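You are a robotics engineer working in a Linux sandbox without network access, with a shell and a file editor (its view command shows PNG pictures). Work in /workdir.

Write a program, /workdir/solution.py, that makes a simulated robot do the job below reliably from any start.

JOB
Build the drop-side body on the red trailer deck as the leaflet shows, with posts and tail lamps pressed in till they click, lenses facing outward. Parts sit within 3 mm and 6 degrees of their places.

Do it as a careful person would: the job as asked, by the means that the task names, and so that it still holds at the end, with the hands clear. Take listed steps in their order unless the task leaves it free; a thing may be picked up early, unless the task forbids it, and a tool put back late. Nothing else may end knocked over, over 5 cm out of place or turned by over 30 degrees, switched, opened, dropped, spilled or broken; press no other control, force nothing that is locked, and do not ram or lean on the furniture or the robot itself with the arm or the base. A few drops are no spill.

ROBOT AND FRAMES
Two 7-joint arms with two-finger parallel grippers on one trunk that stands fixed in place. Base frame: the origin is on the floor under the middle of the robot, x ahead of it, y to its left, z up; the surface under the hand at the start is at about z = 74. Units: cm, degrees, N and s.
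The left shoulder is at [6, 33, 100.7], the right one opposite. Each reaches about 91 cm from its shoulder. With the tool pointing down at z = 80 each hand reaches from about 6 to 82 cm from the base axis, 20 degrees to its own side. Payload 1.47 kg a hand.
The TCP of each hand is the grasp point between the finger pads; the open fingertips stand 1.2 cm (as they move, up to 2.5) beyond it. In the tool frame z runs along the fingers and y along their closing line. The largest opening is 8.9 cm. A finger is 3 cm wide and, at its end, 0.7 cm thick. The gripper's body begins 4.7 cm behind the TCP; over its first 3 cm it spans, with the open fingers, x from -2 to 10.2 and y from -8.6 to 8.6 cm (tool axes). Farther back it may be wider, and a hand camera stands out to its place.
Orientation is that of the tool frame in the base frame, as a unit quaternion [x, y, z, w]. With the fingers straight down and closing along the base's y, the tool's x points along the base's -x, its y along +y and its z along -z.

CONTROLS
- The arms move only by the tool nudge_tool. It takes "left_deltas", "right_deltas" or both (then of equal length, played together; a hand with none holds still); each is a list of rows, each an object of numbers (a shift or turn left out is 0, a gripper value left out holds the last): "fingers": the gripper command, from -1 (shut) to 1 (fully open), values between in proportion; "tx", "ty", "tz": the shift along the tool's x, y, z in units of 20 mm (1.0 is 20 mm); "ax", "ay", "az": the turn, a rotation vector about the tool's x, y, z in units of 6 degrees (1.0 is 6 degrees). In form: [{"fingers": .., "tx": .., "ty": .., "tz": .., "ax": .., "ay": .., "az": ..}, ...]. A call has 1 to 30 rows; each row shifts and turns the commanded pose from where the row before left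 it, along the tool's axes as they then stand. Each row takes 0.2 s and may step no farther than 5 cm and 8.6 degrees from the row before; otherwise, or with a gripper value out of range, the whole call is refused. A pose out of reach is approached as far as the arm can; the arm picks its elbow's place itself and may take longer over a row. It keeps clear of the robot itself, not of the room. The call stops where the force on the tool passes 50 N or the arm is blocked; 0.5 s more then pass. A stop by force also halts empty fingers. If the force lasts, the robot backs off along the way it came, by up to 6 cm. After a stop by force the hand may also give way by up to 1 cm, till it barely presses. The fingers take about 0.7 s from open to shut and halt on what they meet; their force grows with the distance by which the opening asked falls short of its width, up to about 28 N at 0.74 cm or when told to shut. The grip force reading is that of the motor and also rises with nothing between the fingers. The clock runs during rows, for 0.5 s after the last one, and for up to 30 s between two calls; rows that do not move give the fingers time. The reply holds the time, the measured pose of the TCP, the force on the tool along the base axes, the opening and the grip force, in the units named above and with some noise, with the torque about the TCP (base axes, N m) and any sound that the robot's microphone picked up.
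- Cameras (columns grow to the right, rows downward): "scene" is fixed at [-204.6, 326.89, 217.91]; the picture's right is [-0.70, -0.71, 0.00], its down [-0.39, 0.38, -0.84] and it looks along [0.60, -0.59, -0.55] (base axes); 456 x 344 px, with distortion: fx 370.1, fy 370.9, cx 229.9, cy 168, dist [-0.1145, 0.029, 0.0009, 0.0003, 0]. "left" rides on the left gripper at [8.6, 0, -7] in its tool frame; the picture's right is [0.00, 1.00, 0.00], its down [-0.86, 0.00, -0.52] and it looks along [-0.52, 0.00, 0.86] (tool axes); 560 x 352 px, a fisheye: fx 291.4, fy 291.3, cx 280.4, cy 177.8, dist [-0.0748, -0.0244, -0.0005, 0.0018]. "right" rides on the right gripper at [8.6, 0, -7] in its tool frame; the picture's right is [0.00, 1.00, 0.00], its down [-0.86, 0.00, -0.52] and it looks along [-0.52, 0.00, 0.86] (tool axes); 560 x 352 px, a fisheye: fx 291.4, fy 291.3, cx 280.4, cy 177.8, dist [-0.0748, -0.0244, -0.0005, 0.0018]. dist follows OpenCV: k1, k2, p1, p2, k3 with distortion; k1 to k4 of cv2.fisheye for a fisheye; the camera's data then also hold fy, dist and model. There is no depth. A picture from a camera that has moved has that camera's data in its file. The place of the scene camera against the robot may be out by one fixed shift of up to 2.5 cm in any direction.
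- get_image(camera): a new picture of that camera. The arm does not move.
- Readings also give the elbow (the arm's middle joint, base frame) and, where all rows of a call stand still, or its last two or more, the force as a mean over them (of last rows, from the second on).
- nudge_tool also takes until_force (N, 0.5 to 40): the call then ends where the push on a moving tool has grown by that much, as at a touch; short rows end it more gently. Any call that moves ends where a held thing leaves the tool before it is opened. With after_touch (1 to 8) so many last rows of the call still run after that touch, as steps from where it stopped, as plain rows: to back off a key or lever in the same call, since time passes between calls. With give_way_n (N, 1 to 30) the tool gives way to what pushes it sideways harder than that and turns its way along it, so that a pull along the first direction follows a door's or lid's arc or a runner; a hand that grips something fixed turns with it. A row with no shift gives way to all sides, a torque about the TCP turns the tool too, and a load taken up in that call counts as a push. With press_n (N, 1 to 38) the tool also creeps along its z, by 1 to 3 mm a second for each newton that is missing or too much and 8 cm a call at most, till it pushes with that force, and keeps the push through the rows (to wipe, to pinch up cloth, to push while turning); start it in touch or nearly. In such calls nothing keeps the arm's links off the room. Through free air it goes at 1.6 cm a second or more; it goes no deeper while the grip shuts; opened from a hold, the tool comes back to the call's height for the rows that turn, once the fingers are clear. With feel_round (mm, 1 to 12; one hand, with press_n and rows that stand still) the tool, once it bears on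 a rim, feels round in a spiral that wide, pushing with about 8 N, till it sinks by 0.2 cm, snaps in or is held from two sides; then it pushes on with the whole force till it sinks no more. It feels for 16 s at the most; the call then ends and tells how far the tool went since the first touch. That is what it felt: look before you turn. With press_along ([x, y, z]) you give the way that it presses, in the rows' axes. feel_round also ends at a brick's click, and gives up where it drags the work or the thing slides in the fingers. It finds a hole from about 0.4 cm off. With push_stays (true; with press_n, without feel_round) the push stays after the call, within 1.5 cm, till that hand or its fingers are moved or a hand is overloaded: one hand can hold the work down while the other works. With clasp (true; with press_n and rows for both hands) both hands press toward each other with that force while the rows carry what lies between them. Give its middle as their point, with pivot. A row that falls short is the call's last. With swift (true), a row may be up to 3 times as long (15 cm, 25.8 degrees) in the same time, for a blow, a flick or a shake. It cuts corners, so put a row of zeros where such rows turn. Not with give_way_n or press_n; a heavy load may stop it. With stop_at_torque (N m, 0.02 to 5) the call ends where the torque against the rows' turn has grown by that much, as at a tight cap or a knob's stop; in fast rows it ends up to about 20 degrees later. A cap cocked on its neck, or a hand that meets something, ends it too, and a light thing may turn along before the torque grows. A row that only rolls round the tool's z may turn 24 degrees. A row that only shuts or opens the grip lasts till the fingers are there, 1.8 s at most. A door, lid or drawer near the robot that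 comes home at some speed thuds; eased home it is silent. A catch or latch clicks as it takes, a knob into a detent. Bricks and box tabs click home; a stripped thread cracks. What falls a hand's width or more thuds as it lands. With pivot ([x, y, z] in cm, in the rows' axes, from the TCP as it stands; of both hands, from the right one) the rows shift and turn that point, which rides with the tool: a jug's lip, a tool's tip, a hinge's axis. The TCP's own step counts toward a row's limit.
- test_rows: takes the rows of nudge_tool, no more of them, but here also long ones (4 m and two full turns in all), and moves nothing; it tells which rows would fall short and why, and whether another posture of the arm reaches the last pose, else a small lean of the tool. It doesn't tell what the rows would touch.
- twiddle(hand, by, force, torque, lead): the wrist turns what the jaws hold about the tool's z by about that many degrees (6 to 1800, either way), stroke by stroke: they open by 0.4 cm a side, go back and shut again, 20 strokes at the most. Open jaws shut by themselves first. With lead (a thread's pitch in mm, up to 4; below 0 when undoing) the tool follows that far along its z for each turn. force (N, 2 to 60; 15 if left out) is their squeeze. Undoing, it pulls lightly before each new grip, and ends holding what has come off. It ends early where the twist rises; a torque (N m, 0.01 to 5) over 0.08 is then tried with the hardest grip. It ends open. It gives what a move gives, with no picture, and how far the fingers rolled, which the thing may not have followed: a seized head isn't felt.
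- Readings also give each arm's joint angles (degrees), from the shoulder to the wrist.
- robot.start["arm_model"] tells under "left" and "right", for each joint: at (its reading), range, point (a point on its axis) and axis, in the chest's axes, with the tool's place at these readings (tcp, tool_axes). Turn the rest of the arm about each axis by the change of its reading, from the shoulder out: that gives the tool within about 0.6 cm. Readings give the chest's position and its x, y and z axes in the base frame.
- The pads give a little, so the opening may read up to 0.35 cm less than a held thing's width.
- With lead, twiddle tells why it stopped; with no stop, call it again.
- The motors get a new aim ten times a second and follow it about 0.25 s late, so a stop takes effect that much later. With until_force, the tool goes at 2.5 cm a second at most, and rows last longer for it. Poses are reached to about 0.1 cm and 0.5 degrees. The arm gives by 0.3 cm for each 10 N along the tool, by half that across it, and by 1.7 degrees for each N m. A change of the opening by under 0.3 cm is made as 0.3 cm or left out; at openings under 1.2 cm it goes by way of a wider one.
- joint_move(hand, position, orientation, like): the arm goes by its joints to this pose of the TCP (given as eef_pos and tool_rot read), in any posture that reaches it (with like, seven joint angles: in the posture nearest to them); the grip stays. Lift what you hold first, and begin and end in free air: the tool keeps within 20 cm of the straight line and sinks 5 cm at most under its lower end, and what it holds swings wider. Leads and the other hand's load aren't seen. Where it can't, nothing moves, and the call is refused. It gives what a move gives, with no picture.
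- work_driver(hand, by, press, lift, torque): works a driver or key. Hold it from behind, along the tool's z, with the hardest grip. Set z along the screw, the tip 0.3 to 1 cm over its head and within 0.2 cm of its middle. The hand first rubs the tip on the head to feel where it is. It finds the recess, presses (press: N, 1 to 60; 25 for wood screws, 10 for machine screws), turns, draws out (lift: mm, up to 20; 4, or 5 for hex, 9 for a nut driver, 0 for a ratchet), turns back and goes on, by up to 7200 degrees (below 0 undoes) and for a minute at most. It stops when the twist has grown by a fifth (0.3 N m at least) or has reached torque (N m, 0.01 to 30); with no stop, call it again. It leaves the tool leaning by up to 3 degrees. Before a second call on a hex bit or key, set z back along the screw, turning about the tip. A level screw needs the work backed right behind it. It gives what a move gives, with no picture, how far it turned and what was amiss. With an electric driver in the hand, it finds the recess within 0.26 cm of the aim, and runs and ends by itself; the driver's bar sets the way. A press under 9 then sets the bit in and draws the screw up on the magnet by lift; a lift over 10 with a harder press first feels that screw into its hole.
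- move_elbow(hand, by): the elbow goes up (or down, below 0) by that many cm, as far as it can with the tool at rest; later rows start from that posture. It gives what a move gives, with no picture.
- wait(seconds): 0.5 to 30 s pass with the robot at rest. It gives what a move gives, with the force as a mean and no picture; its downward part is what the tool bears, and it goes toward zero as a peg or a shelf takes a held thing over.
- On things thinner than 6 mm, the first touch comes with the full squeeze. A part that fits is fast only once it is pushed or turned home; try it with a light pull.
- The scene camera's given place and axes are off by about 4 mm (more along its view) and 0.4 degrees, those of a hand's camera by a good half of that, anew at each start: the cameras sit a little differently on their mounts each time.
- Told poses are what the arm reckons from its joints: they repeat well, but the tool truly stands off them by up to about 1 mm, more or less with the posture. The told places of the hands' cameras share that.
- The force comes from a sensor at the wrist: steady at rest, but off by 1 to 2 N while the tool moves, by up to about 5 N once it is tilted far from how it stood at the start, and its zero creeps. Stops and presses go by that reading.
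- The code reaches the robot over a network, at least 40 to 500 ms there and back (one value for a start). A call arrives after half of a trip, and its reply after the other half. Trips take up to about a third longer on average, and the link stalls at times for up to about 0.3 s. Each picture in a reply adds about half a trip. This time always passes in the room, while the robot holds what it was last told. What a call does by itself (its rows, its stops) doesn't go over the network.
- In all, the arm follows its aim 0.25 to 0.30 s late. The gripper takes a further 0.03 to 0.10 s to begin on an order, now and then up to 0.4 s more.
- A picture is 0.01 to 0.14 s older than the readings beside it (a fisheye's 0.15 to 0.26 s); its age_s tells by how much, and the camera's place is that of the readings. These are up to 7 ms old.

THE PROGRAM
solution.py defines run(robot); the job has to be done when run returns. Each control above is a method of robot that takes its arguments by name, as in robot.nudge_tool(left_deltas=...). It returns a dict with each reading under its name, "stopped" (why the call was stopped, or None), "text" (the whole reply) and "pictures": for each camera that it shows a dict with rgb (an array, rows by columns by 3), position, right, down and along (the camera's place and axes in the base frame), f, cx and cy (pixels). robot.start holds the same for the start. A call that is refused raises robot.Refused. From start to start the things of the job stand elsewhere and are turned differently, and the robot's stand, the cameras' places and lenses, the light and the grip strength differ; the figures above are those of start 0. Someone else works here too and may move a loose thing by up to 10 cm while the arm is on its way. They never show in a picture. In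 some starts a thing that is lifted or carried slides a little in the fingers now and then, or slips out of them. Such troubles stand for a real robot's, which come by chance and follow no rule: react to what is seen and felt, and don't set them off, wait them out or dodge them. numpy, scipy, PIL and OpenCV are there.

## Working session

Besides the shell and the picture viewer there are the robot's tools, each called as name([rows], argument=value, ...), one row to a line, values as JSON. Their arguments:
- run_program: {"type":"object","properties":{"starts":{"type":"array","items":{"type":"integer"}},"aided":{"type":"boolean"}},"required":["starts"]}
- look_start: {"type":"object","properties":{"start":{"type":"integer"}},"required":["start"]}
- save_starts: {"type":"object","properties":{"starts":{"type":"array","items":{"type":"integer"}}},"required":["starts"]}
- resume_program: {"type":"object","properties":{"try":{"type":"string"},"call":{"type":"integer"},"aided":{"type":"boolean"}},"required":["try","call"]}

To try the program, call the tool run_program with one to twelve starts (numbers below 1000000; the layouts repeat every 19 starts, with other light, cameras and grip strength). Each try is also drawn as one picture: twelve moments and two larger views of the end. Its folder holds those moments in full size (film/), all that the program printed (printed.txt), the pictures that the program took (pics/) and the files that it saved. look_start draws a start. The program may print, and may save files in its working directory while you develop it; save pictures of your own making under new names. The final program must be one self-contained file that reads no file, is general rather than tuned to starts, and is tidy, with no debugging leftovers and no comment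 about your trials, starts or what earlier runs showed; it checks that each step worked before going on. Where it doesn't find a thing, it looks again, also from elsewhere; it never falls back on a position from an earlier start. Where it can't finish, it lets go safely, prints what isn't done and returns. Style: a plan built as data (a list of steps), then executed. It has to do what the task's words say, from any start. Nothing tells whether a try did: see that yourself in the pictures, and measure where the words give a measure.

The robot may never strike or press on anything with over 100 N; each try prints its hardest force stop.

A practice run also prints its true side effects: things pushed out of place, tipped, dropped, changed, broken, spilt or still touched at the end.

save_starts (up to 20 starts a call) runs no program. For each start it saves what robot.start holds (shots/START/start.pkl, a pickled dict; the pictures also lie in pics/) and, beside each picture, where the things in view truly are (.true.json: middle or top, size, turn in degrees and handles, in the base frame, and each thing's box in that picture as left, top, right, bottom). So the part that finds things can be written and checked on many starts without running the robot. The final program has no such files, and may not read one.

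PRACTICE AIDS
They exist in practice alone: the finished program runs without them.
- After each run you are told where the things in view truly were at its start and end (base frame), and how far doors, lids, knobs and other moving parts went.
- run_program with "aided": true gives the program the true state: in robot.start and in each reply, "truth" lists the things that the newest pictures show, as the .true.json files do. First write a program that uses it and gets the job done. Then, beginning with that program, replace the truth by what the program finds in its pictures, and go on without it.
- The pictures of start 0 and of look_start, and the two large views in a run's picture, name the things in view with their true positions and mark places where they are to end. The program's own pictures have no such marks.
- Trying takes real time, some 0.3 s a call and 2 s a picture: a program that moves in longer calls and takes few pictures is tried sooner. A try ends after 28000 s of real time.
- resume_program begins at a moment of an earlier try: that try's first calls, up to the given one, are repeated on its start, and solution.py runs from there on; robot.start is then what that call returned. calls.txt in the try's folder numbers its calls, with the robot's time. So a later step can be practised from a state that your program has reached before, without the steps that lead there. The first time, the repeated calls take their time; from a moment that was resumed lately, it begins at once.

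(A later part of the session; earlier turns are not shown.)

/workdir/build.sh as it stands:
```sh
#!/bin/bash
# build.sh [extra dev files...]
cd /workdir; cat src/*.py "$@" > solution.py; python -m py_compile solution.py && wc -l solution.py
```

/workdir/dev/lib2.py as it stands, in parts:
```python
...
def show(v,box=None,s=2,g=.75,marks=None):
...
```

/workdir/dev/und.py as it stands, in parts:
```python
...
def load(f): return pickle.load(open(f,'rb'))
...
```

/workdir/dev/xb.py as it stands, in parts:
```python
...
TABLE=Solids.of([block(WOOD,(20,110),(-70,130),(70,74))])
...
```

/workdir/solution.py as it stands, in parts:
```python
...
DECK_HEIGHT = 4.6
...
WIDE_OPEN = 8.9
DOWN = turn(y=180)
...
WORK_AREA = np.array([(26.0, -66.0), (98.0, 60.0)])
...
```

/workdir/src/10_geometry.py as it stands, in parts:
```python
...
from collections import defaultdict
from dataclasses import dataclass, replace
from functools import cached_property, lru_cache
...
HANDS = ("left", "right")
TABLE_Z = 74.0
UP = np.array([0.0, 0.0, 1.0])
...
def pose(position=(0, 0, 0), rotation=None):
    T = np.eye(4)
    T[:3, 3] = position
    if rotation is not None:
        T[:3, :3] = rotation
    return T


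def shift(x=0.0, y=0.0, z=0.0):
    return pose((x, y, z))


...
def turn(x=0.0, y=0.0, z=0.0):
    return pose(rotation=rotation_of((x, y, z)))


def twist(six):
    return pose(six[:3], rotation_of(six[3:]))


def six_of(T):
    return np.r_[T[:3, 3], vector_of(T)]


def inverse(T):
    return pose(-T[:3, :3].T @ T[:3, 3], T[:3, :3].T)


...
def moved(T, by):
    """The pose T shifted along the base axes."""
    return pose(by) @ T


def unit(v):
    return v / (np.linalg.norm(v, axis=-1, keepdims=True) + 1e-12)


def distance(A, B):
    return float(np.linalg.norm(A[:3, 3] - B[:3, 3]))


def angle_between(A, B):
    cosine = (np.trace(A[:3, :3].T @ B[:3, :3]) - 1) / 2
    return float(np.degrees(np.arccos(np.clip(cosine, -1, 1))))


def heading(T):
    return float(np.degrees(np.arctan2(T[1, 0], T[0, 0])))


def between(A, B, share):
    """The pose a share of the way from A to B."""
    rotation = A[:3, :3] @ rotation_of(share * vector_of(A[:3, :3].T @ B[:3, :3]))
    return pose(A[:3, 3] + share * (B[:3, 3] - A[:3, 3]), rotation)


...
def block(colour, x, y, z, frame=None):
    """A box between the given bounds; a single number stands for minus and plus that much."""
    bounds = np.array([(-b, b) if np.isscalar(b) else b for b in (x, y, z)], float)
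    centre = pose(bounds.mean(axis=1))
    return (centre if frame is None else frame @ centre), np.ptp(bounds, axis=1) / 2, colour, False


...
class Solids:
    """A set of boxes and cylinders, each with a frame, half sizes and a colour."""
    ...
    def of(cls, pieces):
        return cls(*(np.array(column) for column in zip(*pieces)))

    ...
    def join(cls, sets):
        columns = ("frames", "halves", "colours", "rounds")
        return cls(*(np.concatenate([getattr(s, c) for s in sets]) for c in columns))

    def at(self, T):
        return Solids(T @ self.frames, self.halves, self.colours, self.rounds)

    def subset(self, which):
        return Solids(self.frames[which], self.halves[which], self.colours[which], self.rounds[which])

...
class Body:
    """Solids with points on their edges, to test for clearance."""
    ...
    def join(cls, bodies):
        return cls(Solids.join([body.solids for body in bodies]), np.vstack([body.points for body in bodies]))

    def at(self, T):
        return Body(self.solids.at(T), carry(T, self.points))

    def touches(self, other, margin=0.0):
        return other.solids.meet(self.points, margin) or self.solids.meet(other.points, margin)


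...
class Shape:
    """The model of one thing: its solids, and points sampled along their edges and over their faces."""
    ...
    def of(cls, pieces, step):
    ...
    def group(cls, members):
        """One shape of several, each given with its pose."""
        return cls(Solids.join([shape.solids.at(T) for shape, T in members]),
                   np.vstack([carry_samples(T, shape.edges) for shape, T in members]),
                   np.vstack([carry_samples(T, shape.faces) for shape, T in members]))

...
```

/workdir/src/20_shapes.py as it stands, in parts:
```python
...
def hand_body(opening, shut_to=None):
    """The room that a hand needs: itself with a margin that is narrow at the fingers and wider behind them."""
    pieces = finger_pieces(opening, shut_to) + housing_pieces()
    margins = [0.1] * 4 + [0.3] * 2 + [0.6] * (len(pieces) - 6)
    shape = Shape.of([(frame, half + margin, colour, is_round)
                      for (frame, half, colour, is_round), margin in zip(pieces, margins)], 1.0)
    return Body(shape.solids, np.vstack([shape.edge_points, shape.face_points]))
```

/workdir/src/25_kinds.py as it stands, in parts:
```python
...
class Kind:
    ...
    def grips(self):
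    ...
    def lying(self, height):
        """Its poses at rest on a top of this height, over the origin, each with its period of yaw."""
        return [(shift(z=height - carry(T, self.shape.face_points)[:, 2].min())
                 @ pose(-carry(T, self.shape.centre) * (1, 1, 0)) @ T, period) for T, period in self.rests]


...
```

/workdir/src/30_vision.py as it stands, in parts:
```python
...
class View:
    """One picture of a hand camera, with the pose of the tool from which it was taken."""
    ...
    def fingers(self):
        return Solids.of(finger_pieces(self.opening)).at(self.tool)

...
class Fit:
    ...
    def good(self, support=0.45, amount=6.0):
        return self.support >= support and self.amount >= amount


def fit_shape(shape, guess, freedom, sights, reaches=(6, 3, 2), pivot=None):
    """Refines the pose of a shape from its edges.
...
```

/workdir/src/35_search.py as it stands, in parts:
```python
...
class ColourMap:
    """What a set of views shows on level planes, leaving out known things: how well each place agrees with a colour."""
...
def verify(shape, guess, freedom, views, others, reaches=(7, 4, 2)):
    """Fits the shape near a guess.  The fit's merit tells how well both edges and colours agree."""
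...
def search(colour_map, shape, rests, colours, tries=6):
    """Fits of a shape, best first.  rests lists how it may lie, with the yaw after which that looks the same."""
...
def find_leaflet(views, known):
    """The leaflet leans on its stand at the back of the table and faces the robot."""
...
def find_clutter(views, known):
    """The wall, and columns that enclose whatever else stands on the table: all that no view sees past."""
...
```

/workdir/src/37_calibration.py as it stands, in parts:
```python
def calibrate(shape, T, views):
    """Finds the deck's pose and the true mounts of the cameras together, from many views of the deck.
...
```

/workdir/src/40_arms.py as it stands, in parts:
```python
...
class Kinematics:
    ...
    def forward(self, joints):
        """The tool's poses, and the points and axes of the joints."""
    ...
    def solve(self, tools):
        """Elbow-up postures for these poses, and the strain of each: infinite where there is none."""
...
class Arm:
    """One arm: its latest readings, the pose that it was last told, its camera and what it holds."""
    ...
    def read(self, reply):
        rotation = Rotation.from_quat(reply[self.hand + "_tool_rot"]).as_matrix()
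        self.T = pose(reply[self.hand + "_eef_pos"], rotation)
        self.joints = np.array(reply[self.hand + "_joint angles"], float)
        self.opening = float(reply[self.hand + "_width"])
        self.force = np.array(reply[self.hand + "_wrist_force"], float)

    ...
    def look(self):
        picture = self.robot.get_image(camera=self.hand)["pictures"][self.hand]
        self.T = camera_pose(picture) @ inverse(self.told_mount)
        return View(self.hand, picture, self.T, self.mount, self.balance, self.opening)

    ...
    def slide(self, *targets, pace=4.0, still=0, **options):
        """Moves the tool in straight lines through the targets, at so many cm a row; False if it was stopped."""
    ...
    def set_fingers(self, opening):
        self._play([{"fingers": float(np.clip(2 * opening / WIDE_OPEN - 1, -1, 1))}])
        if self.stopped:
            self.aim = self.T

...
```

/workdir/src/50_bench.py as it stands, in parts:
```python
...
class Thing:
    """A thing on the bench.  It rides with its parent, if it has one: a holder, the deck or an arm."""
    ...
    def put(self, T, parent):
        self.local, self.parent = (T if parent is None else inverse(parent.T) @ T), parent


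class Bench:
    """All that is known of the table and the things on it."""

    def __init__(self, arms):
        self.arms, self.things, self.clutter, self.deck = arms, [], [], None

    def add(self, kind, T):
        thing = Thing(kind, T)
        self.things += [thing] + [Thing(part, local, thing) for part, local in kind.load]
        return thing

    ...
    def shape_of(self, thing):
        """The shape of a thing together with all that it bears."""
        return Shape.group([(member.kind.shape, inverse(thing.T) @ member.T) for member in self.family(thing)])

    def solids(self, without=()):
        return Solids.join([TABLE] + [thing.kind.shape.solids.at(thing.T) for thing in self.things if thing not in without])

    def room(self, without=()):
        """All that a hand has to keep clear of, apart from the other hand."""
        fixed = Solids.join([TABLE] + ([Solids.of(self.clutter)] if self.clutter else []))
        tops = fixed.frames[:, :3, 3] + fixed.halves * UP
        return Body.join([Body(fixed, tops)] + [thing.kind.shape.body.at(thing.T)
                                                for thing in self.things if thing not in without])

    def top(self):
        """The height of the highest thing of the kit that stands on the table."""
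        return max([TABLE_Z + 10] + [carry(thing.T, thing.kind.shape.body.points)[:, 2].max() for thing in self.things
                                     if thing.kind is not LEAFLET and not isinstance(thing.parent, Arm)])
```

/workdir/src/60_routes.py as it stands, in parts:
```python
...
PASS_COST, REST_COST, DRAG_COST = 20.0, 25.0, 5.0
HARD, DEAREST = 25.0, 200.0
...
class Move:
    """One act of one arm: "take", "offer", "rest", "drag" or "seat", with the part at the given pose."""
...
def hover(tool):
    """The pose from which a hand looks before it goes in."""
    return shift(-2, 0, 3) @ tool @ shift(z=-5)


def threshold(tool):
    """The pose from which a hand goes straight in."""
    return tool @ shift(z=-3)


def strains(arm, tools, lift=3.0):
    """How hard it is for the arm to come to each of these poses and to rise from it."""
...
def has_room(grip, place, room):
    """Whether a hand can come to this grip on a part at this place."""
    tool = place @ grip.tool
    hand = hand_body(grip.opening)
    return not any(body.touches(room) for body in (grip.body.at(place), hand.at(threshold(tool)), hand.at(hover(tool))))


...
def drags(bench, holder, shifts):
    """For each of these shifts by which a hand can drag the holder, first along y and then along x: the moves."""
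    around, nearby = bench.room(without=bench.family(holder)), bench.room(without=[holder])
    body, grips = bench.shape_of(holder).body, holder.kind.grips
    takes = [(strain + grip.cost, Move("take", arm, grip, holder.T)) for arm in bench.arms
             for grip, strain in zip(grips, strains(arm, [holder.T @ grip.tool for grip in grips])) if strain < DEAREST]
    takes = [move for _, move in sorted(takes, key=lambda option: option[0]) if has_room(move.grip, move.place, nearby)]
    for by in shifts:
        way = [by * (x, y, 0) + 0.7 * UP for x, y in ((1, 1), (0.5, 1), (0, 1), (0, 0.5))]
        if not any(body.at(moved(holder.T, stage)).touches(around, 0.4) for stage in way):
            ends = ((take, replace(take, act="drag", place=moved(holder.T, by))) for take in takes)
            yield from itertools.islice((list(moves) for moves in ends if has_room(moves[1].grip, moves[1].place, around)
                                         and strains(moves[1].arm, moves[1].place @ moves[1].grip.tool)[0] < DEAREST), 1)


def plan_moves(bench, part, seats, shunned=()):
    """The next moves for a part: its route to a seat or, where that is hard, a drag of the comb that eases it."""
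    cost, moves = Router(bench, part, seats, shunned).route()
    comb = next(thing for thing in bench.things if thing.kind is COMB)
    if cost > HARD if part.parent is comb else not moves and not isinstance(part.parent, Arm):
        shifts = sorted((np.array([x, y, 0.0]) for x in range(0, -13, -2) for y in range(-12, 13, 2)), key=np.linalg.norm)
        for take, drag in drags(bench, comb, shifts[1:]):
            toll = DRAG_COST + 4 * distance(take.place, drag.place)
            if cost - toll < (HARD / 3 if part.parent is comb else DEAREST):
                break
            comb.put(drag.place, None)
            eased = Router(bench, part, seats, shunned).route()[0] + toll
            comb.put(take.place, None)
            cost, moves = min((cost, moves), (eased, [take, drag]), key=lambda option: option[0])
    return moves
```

```bash
cd /workdir && cat > src/62_travel.py <<'E'


# ---------------------------------------------------------------- getting about

class Trouble(Exception):
    """A move did not go as planned; planning anew may help."""


class Impasse(Exception):
    """The job cannot be finished."""


TRUNK = Shape.of([block(ANY, (-20, 14), 24, (60, 150))], 4.0).body


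def straight(A, B):
    count = 1 + int(max(distance(A, B) / 2.5, angle_between(A, B) / 12))
    return [between(A, B, (i + 1) / count) for i in range(count)]


class Pilot:
    """Takes a hand from place to place without touching anything."""

    def __init__(self, bench):
        self.bench = bench

    def room_for(self, arm):
        return Body.join([self.bench.room(without=[arm.load]), hand_body(round(arm.partner.opening, 1)).at(arm.partner.T), TRUNK])

    @staticmethod
    def aloft(arm, T, height, pull):
        """The pose T, raised till all that the hand bears is at this height, and drawn in to within easy reach."""
        T = moved(T, UP * max(0.0, height - arm.body.at(T).points[:, 2].min()))
        inward = np.array([44 - T[0, 3], 22 * arm.side - T[1, 3], 0])
        poses = [moved(T, unit(inward) * min(by, np.linalg.norm(inward))) for by in pull + np.arange(0, 40, 2)]
        joints, strain = arm.kinematics.solve(poses)
        best = int(np.argmin(np.maximum(strain, 15)))
        return poses[best], joints[best], np.isfinite(strain[best])

    def ways(self, arm, target):
        """Pairs of poses over the hand and over its target, between which the arm can swing clear of everything."""
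        room, body = self.room_for(arm), arm.body
        for pull, rise in sorted(itertools.product((0, 8, 16, 28), (3, 8, 15)), key=sum):
            (first, here, _), (last, there, reached) = (self.aloft(arm, T, self.bench.top() + rise, pull) for T in (arm.aim, target))
            if abs(here - arm.joints).max() > 60:
                here = arm.joints
            swing = arm.kinematics.forward(np.linspace(here, there, 3 + int(abs(there - here).max() / 8)))[0]
            if reached and not (any(body.at(T).touches(room, 1.5) for T in swing[1:])
                                or any(body.at(T).touches(room) for T in straight(arm.aim, first) + straight(target, last))):
                yield first, last

    def travel(self, arm, target):
        """Brings the hand to the target, which lies in free air."""
        near = distance(arm.aim, target) < 12 and angle_between(arm.aim, target) < 20
        if not near or any(arm.body.at(T).touches(self.room_for(arm)) for T in straight(arm.aim, target)):
            for first, last in self.ways(arm, target):
                if distance(arm.aim, first) > 0.5:
                    arm.slide(first, pace=2.5)
                if arm.swing(last):
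                    break
            else:
                raise Trouble("there is no clear way for the %s hand" % arm.hand)
        before = arm.aim
        if distance(before, target) > 0.05 and not arm.slide(target, until_force=7):
            arm.slide(before, pace=2.0)
            raise Trouble("the %s hand met something on its way" % arm.hand)

    def park(self, arm):
        spot = shift(27, 40 * arm.side, 108) @ turn(z=180) @ DOWN
        if distance(arm.T, spot) > 1:
            self.travel(arm, spot)
E
cat > src/65_scout.py <<'E'


# ---------------------------------------------------------------- looking

FROM_ABOVE = ((0, 31), (90, 25), (-90, 25), (-150, 10))  # bearings from the shoulder's side, and leans
RESTING = (0.5, 0.5, 0.03, 0.05, 0.05, 3.0)
FOUND = 0.17


def gaze(arm, point, span, bearing, lean):
    """The tool's pose from which its camera looks at the point from so far away."""
    tool = turn(z=bearing) @ turn(y=lean) @ DOWN
    camera = tool @ arm.mount
    return moved(tool, np.asarray(point) - span * camera[:3, 2] - camera[:3, 3])


def level(T, rest):
    """The pose nearest to T in which the thing lies exactly as in rest."""
    flat = T @ inverse(rest)
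    return shift(*flat[:2, 3]) @ turn(z=heading(flat)) @ rest


class Scout:
    """Keeps the bench true to what the cameras show."""

    def __init__(self, bench, pilot):
        self.bench, self.pilot = bench, pilot

    def glance(self, arm, tool):
        """A view from this pose, in which the hand's load counts as part of the fingers."""
        if arm.partner.load is None:
            self.pilot.park(arm.partner)
        if arm.load is None and arm.opening < WIDE_OPEN - 0.5:
            self.pilot.travel(arm, tool)
            arm.set_fingers(WIDE_OPEN)
        self.pilot.travel(arm, tool)
        view = arm.look()
        if arm.load is not None:
            view.fingers = Solids.join([view.fingers, arm.load.kind.shape.solids.at(arm.load.T)])
        return view

    def look_around(self, arm, point, span, angles=FROM_ABOVE):
        """Views of a point from several sides, each from as near as the hand can get."""
        inward = (arm.kinematics.shoulder - point) * (1, 1, 0)
        body, views = Body.join([arm.body, hand_body(WIDE_OPEN)]), []
        for bearing, lean in angles:
            bearing += np.degrees(np.arctan2(inward[1], inward[0]))
            tools = [gaze(arm, point + pull * unit(inward) + (0, aside, 0), span + back, bearing, lean) for pull, aside, back in
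                     sorted(itertools.product(range(0, 31, 3), (0, 6, 12), (0, 5, 10, 16)), key=sum)]
            room = self.bench.room(without=[arm.load])
            free = (tool for tool, strain in zip(tools, arm.kinematics.solve(tools)[1])
                    if strain < 15 and not body.at(tool).touches(room, 4.0))
            with suppress(Trouble):
                views += [self.glance(arm, tool) for tool in itertools.islice(free, 1)]
        return views

    def overview(self, span=44):
        """Views that cover the whole work area."""
        views = []
        for arm in self.bench.arms:
            for x, y, lean in ((66, 36, 22), (58, 8, 31)):
                with suppress(Trouble):
                    views.append(self.glance(arm, gaze(arm, (x, y * arm.side, TABLE_Z), span, 180, lean)))
        return views

    def best_fit(self, views, area, kind, shape, rests, without=()):
        known = self.bench.solids(without=list(without) + [arm.load for arm in self.bench.arms])
        fits = search(ColourMap(views, known, area), shape, rests, kind.colours)
        return fits[0] if fits else Fit(np.eye(4), 0.0, 0.0, np.ones(6))

    def discover(self, kind, views):
        """Adds a thing of this kind to the bench; the list of views grows if it takes more looks."""
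        shape = Shape.group([(kind.shape, np.eye(4))] + [(part.shape, T) for part, T in kind.load])
        rests = kind.lying(TABLE_Z)[:1]
        for attempt in range(4):
            fit = self.best_fit(views, WORK_AREA, kind, shape, rests)
            if fit.merit > FOUND:
                return self.bench.add(kind, level(fit.T, rests[0][0]))
            if attempt % 2 == 0 and fit.merit > 0:
                views += self.look_around(self.nearest_arm(fit.T), fit.T[:3, 3], 28, FROM_ABOVE[:2])
            else:
                views += self.overview(38 + 4 * attempt)
        raise Impasse("the %s is nowhere to be seen" % kind.name)

    def survey(self, views):
        """Finds the deck, calibrates the cameras on it, and then finds everything else."""
        bench = self.bench
        views += self.overview()
        deck = bench.deck = self.discover(DECK, views)
        close = [view for arm in bench.arms[::-1] for view in self.look_around(arm, deck.T[:3, 3], 29)]
        others = Solids.join([TABLE, DECK.shape.solids.subset(slice(3)).at(deck.T)])
        front = max((deck.T @ side for side in BOTH_SIDES),
                    key=lambda T: verify(LEDGES, T, (0.3, 0.3, 0.03, 0.1, 0.1, 0.5), views + close, others, (5, 3, 2)).support)
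        T, mounts = calibrate(DECK.shape, front, close)
        deck.put(T, None)
        for viewer in views + bench.arms:
            viewer.mount = mounts.get(viewer.hand, viewer.mount)
        views += close
        for kind in (COMB, POST_BLOCK, BOW_RACK, POLE_REST):
            self.discover(kind, views)
        bench.add(LEAFLET, find_leaflet(views, bench.solids()).T)
        bench.clutter = find_clutter(views, bench.solids())
        for kind in (TOOLBOX, LAMP, LAMP, EXTINGUISHER, LAMP_BLOCK):
            self.discover(kind, views)
        bench.clutter = find_clutter(views, bench.solids())

    def nearest_arm(self, T):
        return min(self.bench.arms, key=lambda arm: np.linalg.norm(arm.kinematics.shoulder - T[:3, 3]))

    def find_again(self, thing):
        """Searches for a thing that has been moved or dropped: first nearby, then all over the table."""
        bench, kind = self.bench, thing.kind
        family, shape = bench.family(thing), bench.shape_of(thing)
        centre = np.r_[carry(thing.T, shape.centre)[:2], TABLE_Z]
        rests = kind.lying(TABLE_Z) + (kind.lying(TABLE_Z + DECK_HEIGHT) if kind.entry else [])
        thing.put(moved(thing.T, -50 * UP), None)
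        arm = next((arm for arm in bench.arms if arm.load is not None), self.nearest_arm(thing.T))
        views = self.look_around(arm, centre, 32, FROM_ABOVE[:3])
        fit = self.best_fit(views, centre[:2] + [(-16, -16), (16, 16)], kind, shape, rests, family)
        if fit.merit < FOUND:
            views += self.overview()
            fit = self.best_fit(views, WORK_AREA, kind, shape, rests, family)
        if 0 < fit.merit < FOUND:
            views += self.look_around(self.nearest_arm(fit.T), fit.T[:3, 3], 28, FROM_ABOVE[:2])
            fit = self.best_fit(views, WORK_AREA, kind, shape, rests, family)
        if fit.merit < FOUND:
            raise Impasse("the %s is nowhere to be seen" % kind.name)
        thing.put(fit.T, None)

    def refit(self, view, thing, freedom, pivot, reaches=(6, 3, 2)):
        """The fit, in one view, of a thing with all that it bears."""
        partner = next(arm for arm in self.bench.arms if arm.hand != view.hand)
        others = Solids.join([self.bench.solids(without=self.bench.family(thing)), view.fingers, partner.solids])
        return fit_shape(self.bench.shape_of(thing), thing.T, freedom, [(view, others)], reaches, pivot)

    def confirm(self, view, thing, point):
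        """Corrects the pose of a thing on the table around a point of it.  If it is gone, finds it and calls the move off."""
        fit = self.refit(view, thing, RESTING, inverse(thing.T) @ pose(point), (12, 6, 3, 2))
        if thing.kind.entry:
            known = Solids.join([self.bench.solids(without=[thing]), view.fingers])
            rest = shift(*-thing.T[:2, 3]) @ thing.T
            rivals = search(ColourMap([view], known, point[:2] + [(-5, -5), (5, 5)]), thing.kind.shape, [(rest, 360)], thing.kind.colours, 4)
            fit = max([fit] + [rival for rival in rivals if rival.support > fit.support + 0.03 and rival.good()], key=lambda fit: fit.support)
        if not fit.good(0.5):
            self.find_again(thing)
            raise Trouble("the %s was not where it had been" % thing.kind.name)
        moved_far = distance(fit.T, thing.T) > 1.0 or angle_between(fit.T, thing.T) > 12
        thing.put(fit.T, thing.parent)
        if moved_far:
            raise Trouble("the %s lies otherwise than it seemed" % thing.kind.name)

    def confirm_part(self, view, part):
        """The same for a part wherever it is: loose, in a holder, on the deck or in the other hand."""
        centre = carry(part.T, part.kind.shape.centre)
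        if part.parent is None:
            return self.confirm(view, part, centre)
        if isinstance(part.parent, Thing):
            self.confirm(view, part.parent, centre)
        fit = self.refit(view, part, (0.3, 0.15, 0.05, 0.5, 0.5, 2), pose(part.kind.shape.centre))
        if fit.good(0.4):
            part.put(fit.T, part.parent)
        elif isinstance(part.parent, Thing):
            self.find_again(part)
            raise Trouble("the %s was not in its place" % part.kind.name)

    def confirm_load(self, view, arm):
        """Corrects the pose of a part that has slid between the fingers."""
        part, grip = arm.load, arm.grip
        fit = self.refit(view, part, (0.15, 0.02, 0.15, 0.2, 2.0, 0.2), grip.tool)
        slip = six_of(inverse(part.T @ grip.tool) @ fit.T @ grip.tool)
        share = 1.0 if np.linalg.norm(slip[:3]) > 0.25 or abs(slip[4]) > 2.5 else 0.3
        if fit.good(0.4):
            part.put(part.T @ grip.tool @ twist(share * slip) @ inverse(grip.tool), arm)
E
cat > src/70_builder.py <<'E'


# ---------------------------------------------------------------- building

HOME = 0.35         # a part this near to its seat's height has found its socket
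CLICK_FORCES = (26, 34)
ATTEMPTS = 8


class Builder:
    """Carries out the moves of the parts, and checks each."""

    def __init__(self, robot):
        left, right = arms = [Arm(robot, hand) for hand in HANDS]
        left.partner, right.partner = right, left
        self.bench = Bench(arms)
        self.pilot = Pilot(self.bench)
        self.scout = Scout(self.bench, self.pilot)
        self.dragged = np.zeros(3)

    # ---- holding and letting go

    def grasp(self, thing, move):
        """Brings the open hand to its grip and shuts it."""
        arm, grip = move.arm, move.grip
        if arm.partner.load is None:
            self.pilot.park(arm.partner)
        if abs(arm.opening - grip.opening) > 0.2:
            arm.set_fingers(grip.opening)
        self.pilot.travel(arm, hover(thing.T @ grip.tool))
        self.scout.confirm_part(arm.look(), thing)
        tool = thing.T @ grip.tool
        arrived = arm.slide(threshold(tool), tool, pace=1.0, until_force=7) or distance(arm.T, tool) < 0.25
        if arrived:
            arm.set_fingers(0)
        if not arrived or abs(arm.opening - grip.width) > 0.4:
            self.withdraw(arm, grip.opening)
            raise Trouble("the fingers missed the %s" % thing.kind.name)

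    def withdraw(self, arm, opening):
        arm.set_fingers(opening)
        arm.load = arm.grip = None
        arm.slide(threshold(arm.aim), hover(arm.aim), pace=1.5)

    def release(self, arm, parent):
        arm.load.put(arm.load.T, parent)
        self.withdraw(arm, arm.grip.opening)

    def check_hold(self, arm):
        """If the part has slipped out of the fingers, finds it and calls the move off."""
        if arm.opening < arm.grip.width - 0.38:
            part, arm.load, arm.grip = arm.load, None, None
            self.scout.find_again(part)
            raise Trouble("the %s slipped out of the fingers" % part.kind.name)

    def carry(self, arm, target):
        try:
            self.pilot.travel(arm, target)
        finally:
            self.check_hold(arm)

    @staticmethod
    def adopt(move):
        """Of the symmetric ways to describe how the part is held, takes the one that this move has."""
        arm, part = move.arm, move.arm.load
        twin = min(part.kind.twins, key=lambda twin: angle_between(part.local @ twin @ move.grip.tool, np.eye(4)))
        part.local, arm.grip = part.local @ twin, move.grip

    # ---- the moves

    def take(self, part, move):
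        arm, giver = move.arm, part.parent
        self.grasp(part, move)
        off = six_of(inverse(arm.T) @ part.T @ move.grip.tool) * (1, 0, 1, 0, 1, 0)
        part.put(arm.T @ twist(off) @ inverse(move.grip.tool), arm)
        arm.load, arm.grip, part.seat = part, move.grip, None
        if isinstance(giver, Arm):
            self.withdraw(giver, giver.grip.opening)
            self.pilot.park(giver)
        else:
            arm.slide(moved(arm.aim, 3 * UP), pace=1.0)
        self.check_hold(arm)

    def offer(self, part, move):
        self.carry(move.arm, move.place @ move.grip.tool)
        self.scout.confirm_load(move.arm.look(), move.arm)

    def rest(self, part, move):
        arm = move.arm
        self.adopt(move)
        self.carry(arm, moved(move.place @ inverse(part.local), 2.5 * UP))
        self.scout.confirm_load(arm.look(), arm)
        arm.slide(moved(move.place @ inverse(part.local), -0.2 * UP), pace=0.25, until_force=2.5)
        self.release(arm, None)
        part.put(moved(move.place, -0.04 * UP), None)

    def drag(self, holder, move):
        arm, by = move.arm, move.place[:3, 3] - holder.T[:3, 3]
        self.grasp(holder, move)
        start = arm.aim
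        arm.slide(moved(start, by * (0, 1, 0)), moved(start, by), pace=0.5, until_force=12)
        by = (arm.T - start)[:3, 3] * (1, 1, 0)
        holder.put(moved(holder.T, by), None)
        self.dragged += by
        self.withdraw(arm, move.grip.opening)

    def seat(self, part, move):
        arm, deck, entry = move.arm, self.bench.deck, part.kind.entry
        self.adopt(move)
        self.pilot.park(arm.partner)
        for _ in range(3):
            self.carry(arm, moved(deck.T @ move.seat @ inverse(part.local), (entry + 1.8) * UP))
            view = arm.look()
            self.scout.confirm_load(view, arm)
            self.scout.confirm(view, deck, (deck.T @ move.seat)[:3, 3])
            goal = deck.T @ move.seat @ inverse(part.local)
            if self.insert(arm, goal, entry):
                break
            arm.slide(moved(arm.aim, (goal[2, 3] + entry + 1.8 - arm.aim[2, 3]) * UP), pace=1.0)
        else:
            raise Trouble("the %s does not go in" % part.kind.name)
        clicked = part.kind.clicks and self.click(arm, goal)
        self.release(arm, deck)
        part.local, part.seat = move.seat, move.seat
        view = arm.look()
        self.scout.confirm_part(view, part)

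    @staticmethod
    def insert(arm, goal, entry):
        """Lowers the part into its socket, feeling for it if it lands on the rim."""
        arm.slide(moved(goal, (entry + 0.5) * UP), pace=1.0)
        arm.clicked = False
        arm.slide(moved(goal, -0.6 * UP), pace=0.3, until_force=5)
        if arm.T[2, 3] - goal[2, 3] > HOME:
            arm.slide(still=4, press_n=8, feel_round=4, press_along=[float(x) for x in -arm.T[2, :3]])
        return arm.T[2, 3] - goal[2, 3] < HOME

    @staticmethod
    def click(arm, goal):
        for force in CLICK_FORCES:
            if not arm.clicked:
                arm.slide(moved(arm.aim, -2.0 * UP), pace=0.15, until_force=force)
        return arm.clicked

    # ---- the plan

    def open_seats(self, step):
        return [seat for seat in step.seats if not any(thing.seat is seat for thing in self.bench.things)]

    def next_moves(self, step, shunned):
        """The part of this step that is to be moved next, and its moves."""
        loose = [thing for thing in self.bench.things if thing.kind is step.kind and thing.seat is None]
        for part in sorted(loose, key=lambda part: (not isinstance(part.parent, Arm), part.T[0, 3])):
            moves = plan_moves(self.bench, part, self.open_seats(step), shunned)
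            if moves:
                return part, moves
        raise Impasse("no hand can bring a %s to its place" % step.kind.name)

    def carry_out(self, step):
        shunned = []
        while self.open_seats(step):
            part, moves = self.next_moves(step, shunned)
            try:
                for move in moves:
                    getattr(self, move.act)(self.bench.comb if move.act == "drag" else part, move)
            except Trouble as trouble:
                shunned.append(move.grip)
                print("Trying again:", trouble)
                if len(shunned) > ATTEMPTS + len(step.seats):
                    raise Impasse(trouble) from None


def run(robot):
    builder = Builder(robot)
    try:
        builder.scout.survey([View(arm.hand, robot.start["pictures"][arm.hand], arm.T, arm.mount, arm.balance)
                              for arm in builder.bench.arms])
        for step in PLAN:
            builder.carry_out(step)
    except Impasse as impasse:
        print("Stopped:", impasse)
    for arm in builder.bench.arms:
        builder.pilot.park(arm)
E
python - <<'E'
p='src/10_geometry.py'; s=open(p).read()
s=s.replace("from dataclasses import","from contextlib import suppress\nfrom dataclasses import"); open(p,'w').write(s)
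p='src/50_bench.py'; s=open(p).read()
s=s.replace('''        self.arms, self.things, self.clutter, self.deck = arms, [], [], None
''','''        self.arms, self.things, self.deck = arms, [], None
        self.clutter = [block(ANY, (-30, 120), (-70, -53), (70, 200)), block(ANY, (86, 120), (-70, 130), (70, 102))]

    @property
    def comb(self):
        return next(thing for thing in self.things if thing.kind is COMB)
''')
s=s.replace("fixed = Solids.join([TABLE] + ([Solids.of(self.clutter)] if self.clutter else []))","fixed = Solids.join([TABLE, Solids.of(self.clutter)])")
s=s.replace('''    """All that is known of the table and the things on it."""''','''    """All that is known of the table and the things on it.  Until they are seen, its right end and its back count as taken."""''')
open(p,'w').write(s)
p='src/60_routes.py'; s=open(p).read()
s=s.replace("    comb = next(thing for thing in bench.things if thing.kind is COMB)\n","    comb = bench.comb\n")
s=s.replace('''            ends = ((take, replace(take, act="drag", place=moved(holder.T, by))) for take in takes)
            yield from itertools.islice((list(moves) for moves in ends if has_room(moves[1].grip, moves[1].place, around)
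                                         and strains(moves[1].arm, moves[1].place @ moves[1].grip.tool)[0] < DEAREST), 1)
''','''            ends = (replace(take, place=moved(take.place, by)) for take in takes)
            yield from itertools.islice((move for move in ends if has_room(move.grip, move.place, around)
                                         and strains(move.arm, move.place @ move.grip.tool)[0] < DEAREST), 1)
''').replace('''    takes = [(strain + grip.cost, Move("take", arm, grip, holder.T))''','''    takes = [(strain + grip.cost, Move("drag", arm, grip, holder.T))''').replace("first along y and then along x: the moves.","first along y and then along x: the move.")
s=s.replace('''        for take, drag in drags(bench, comb, shifts[1:]):
            toll = DRAG_COST + 4 * distance(take.place, drag.place)''','''        home = comb.T
        for drag in drags(bench, comb, shifts[1:]):
            toll = DRAG_COST + 4 * distance(home, drag.place)''').replace("comb.put(take.place, None)","comb.put(home, None)").replace("(eased, [take, drag])","(eased, [drag])")
open(p,'w').write(s)
E
cat > dev/trace.py <<'E'


import pickle, time, traceback, os
np.set_printoptions(precision=2,suppress=True,linewidth=190)
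LOG=open('log.txt','w',buffering=1); T0=time.time(); COUNT={'call':0,'pic':0}; CTX={}
def log(*a): print(*a,file=LOG)
def f2(v): return '['+' '.join('%.2f'%x for x in v)+']'
def wrap(cls,name,before=None,after=None):
    raw=cls.__dict__[name] if isinstance(cls,type) else globals()[name]; old=raw.__func__ if isinstance(raw,staticmethod) else raw
    def new(*a,**k):
        c=before(*a,**k) if before else None
        r=old(*a,**k)
        if after: after(r,c,*a,**k)
        return r
    if isinstance(cls,type): setattr(cls,name,staticmethod(new) if isinstance(raw,staticmethod) else new)
    else: globals()[name]=new
def _call(self,control,**arguments):
    COUNT['call']+=1
    try: reply=control(**arguments)
    except self.robot.Refused as e: log('   REFUSED',self.hand,str(e)[:200]); raise
    CTX['reply']=reply; _oldcall(self,lambda **k:reply)
_oldcall=Arm._call; Arm._call=_call
def brief(t): return (t or '').replace('the force on the tool changed by as much as was asked; the commanded pose now lies on the row\'s line, as far along as the tool got','UF').replace(' hand)',')').replace('the commanded pose','cp')[:230]
def state(a,tag,goal):
    r=CTX.get('reply',{}); log('   #%d t%.0f'%(COUNT['call'],r.get('clock',0)),a.hand[0],tag,f2(a.T[:3,3]),'e',f2(a.T[:3,3]-goal[:3,3]),'%.1f'%angle_between(a.T,goal),'F',np.round(a.force,0),'w%.2f'%a.opening,brief(a.stopped),r.get('heard') or '')
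wrap(Arm,'slide',lambda a,*t,**k:a.aim,lambda r,c,a,*t,**k:state(a,'slide'+''.join(' %s%s'%(n[0],v) for n,v in k.items() if n in('until_force','press_n')),t[-1] if t else c))
wrap(Arm,'swing',None,lambda r,c,a,t:state(a,'swing' if r else 'SWINGFAIL',t))
wrap(Arm,'set_fingers',None,lambda r,c,a,o:state(a,'fing%.1f'%o,a.aim))
def _look(r,c,a):
    COUNT['call']+=1; COUNT['pic']+=1; r.name='%03d'%COUNT['pic']; d=dict(r.__dict__); d['image']=r.image.astype(np.float16); b=CTX.get('bench')
    if b: d['things']=[(t.kind.name,t.T,type(t.parent).__name__) for t in b.things]; d['partner']=(a.partner.T,a.partner.opening)
    pickle.dump(d,open('v_%s.pkl'%r.name,'wb')); log('   #%d look'%COUNT['call'],a.hand[0],r.name)
wrap(Arm,'look',None,_look)
wrap(Scout,'refit',None,lambda f,c,s,view,thing,freedom,pivot,*a:log('  fit',thing.kind.name,f2(six_of(inverse(thing.T@pivot)@f.T@pivot)),'%.2f %.0f'%(f.support,f.amount)))
wrap(Scout,'best_fit',None,lambda f,c,s,views,area,kind,*a:log('  search',kind.name,'%.2f'%f.merit,f2(six_of(f.T))))
wrap(Scout,'find_again',lambda s,t:log('  FIND AGAIN',t.kind.name))
def _snap(tag):
    b=CTX['bench']; idx={id(t):i for i,t in enumerate(b.things)}
    pickle.dump(dict(things=[(t.kind.name,t.local,t.parent.hand if isinstance(t.parent,Arm) else idx.get(id(t.parent)),None if t.seat is None else [(i,j) for i,st in enumerate(PLAN) for j,s in enumerate(st.seats) if s is t.seat][0]) for t in b.things],clutter=b.clutter,
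        arms=[(a.mount,a.aim,a.balance,None if a.grip is None else a.load.kind.grips.index(a.grip),a.told_mount) for a in b.arms],start=CTX['start'],dragged=CTX['builder'].dragged),open('s_%04d.pkl'%COUNT['call'],'wb'))
for _n in('take','offer','rest','drag','seat'):
    wrap(Builder,_n,(lambda n:lambda s,p,m:log('%s %s %s lean %.0f at %s real %.0f'%(n.upper(),p.kind.name,m.arm.hand,np.degrees(np.arccos(np.clip(-(m.place@m.grip.tool)[2,2],-1,1))),f2(m.place[:3,3]),time.time()-T0)))(_n))
wrap(Builder,'next_moves',lambda s,*a:(_snap(''),log('== resume at',COUNT['call'])))
wrap(Builder,'insert',None,lambda r,c,arm,goal,*a:log('  inserted',r,f2(arm.T[:3,3]-goal[:3,3])))
_oldinit=Trouble.__init__
def _tinit(self,*a): log('  TROUBLE',*a); _oldinit(self,*a)
Trouble.__init__=_tinit
def _init(r,c,s,robot):
    CTX['bench']=s.bench; CTX['builder']=s
wrap(Builder,'__init__',None,_init)
KINDS={k.name:k for k in (DECK,COMB,POST_BLOCK,BOW_RACK,POLE_REST,LEAFLET,TOOLBOX,LAMP,EXTINGUISHER,LAMP_BLOCK,POST,BOW,POLE,SIDE_PANEL,TAILGATE,HEADBOARD)}
_run=run
def run(robot):
    if 'arm_model' in robot.start and robot.start['clock']<0.01:
        CTX['start']={k:({h:{q:(x[::64,::64] if q=='rgb' else x) for q,x in p.items()} for h,p in v.items()} if k=='pictures' else v) for k,v in robot.start.items()}
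    else:
        d=pickle.load(open(open('/workdir/dev/resume.txt').read().strip(),'rb')); CTX['start']=d['start']; now=robot.start; real=robot
        class Rb:
            start=d['start']
            def __getattr__(s,k): return getattr(real,k)
        robot=Rb()
        def restore(self,views):
            b=self.bench; b.clutter=d['clutter']; b.things=[Thing(KINDS[n],l) for n,l,_,_ in d['things']]; b.deck=b.things[0]; CTX['builder'].dragged=d['dragged']
            for t,(_,_,p,seat) in zip(b.things,d['things']):
                t.parent=None if p is None else b.arms[HANDS.index(p)] if isinstance(p,str) else b.things[p]; t.seat=None if seat is None else PLAN[seat[0]].seats[seat[1]]
                if isinstance(p,str): t.parent.load=t
            for a,(m,aim,bal,g,tm) in zip(b.arms,d['arms']):
                a.read(now); a.mount,a.aim,a.balance,a.told_mount=m,aim,bal,tm; a.grip=None if g is None else a.load.kind.grips[g]
            COUNT['call']=int(open('/workdir/dev/resume.txt').read().strip()[-8:-4])
        Scout.survey=restore
    try: _run(robot)
    except Exception: log(traceback.format_exc()); print(traceback.format_exc()[-600:])
    import resource; log('END real %.0f cpu %.0f mem %d'%(time.time()-T0,time.process_time(),resource.getrusage(resource.RUSAGE_SELF).ru_maxrss/1024))
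E
./build.sh dev/trace.py; cat runs/010_start3/calls.txt | head -12 | cut -c1-200
```

```text
1974 solution.py
1 0.9 s nudge_tool
2 6.8 s joint_move
3 8.5 s nudge_tool
4 8.7 s get_image
5 10.7 s nudge_tool
6 13.0 s nudge_tool
7 14.1 s nudge_tool
8 14.3 s get_image
9 15.7 s nudge_tool
10 16.8 s nudge_tool
11 17.0 s get_image
12 19.7 s joint_move
```

run_program(starts=[3])

```text
start 3: the program ran to its end; ended at 128 s after 61 calls; force stops 0; side effects: none; picture: runs/013_start3/film.png
truly, at the start (base frame, cm): trailer deck middle [44.8, -4.8, 76.3], turned 88.0 degrees; side panel middle [59.8, 20.6, 77.1], turned -91.0 degrees; side panel middle [63.1, 20.5, 77.1], turned -91.0 degrees; side panel middle [66.4, 20.4, 77.1], turned -91.0 degrees; side panel middle [69.7, 20.4, 77.1], turned -91.0 degrees; striped tailgate middle [73.0, 20.3, 77.1], turned -91.0 degrees; headboard middle [76.3, 20.2, 78.2], turned -91.0 degrees; roof bow middle [48.6, -45.3, 79.0], turned -69.0 degrees; roof bow middle [52.3, -43.8, 79.0], turned -69.0 degrees; roof bow middle [56.0, -42.3, 79.0], turned -69.0 degrees; ridge pole middle [74.5, -10.6, 77.4], turned -94.0 degrees; model toolbox middle [53.8, 32.2, 75.5], turned -103.0 degrees; model fire extinguisher middle [67.1, 37.3, 76.1], turned -157.0 degrees; body post middle [74.6, -34.6, 78.5], turned -119.0 degrees; body post middle [78.8, -37.0, 78.5], turned -119.0 degrees; body post middle [72.2, -38.9, 78.5], turned -119.0 degrees
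truly, at the end (base frame, cm): trailer deck middle [44.8, -4.8, 76.3], turned 88.0 degrees; side panel middle [59.8, 20.6, 77.1], turned -91.0 degrees; side panel middle [63.1, 20.5, 77.1], turned -91.0 degrees; side panel middle [66.4, 20.4, 77.1], turned -91.0 degrees; side panel middle [69.7, 20.4, 77.1], turned -91.0 degrees; striped tailgate middle [73.0, 20.3, 77.1], turned -91.0 degrees; headboard middle [76.3, 20.2, 78.2], turned -91.0 degrees; roof bow middle [48.6, -45.3, 79.0], turned -69.0 degrees; roof bow middle [52.3, -43.8, 79.0], turned -69.0 degrees; roof bow middle [56.0, -42.3, 79.0], turned -69.0 degrees; ridge pole middle [74.5, -10.6, 77.4], turned -94.0 degrees; model toolbox middle [53.8, 32.2, 75.5], turned -103.0 degrees; model fire extinguisher middle [67.1, 37.3, 76.1], turned -157.0 degrees; body post middle [74.6, -34.6, 78.5], turned -119.0 degrees; body post middle [78.8, -37.0, 78.5], turned -119.0 degrees; body post middle [72.2, -38.9, 78.5], turned -119.0 degrees
Stopped: the tail lamp is nowhere to be seen
```

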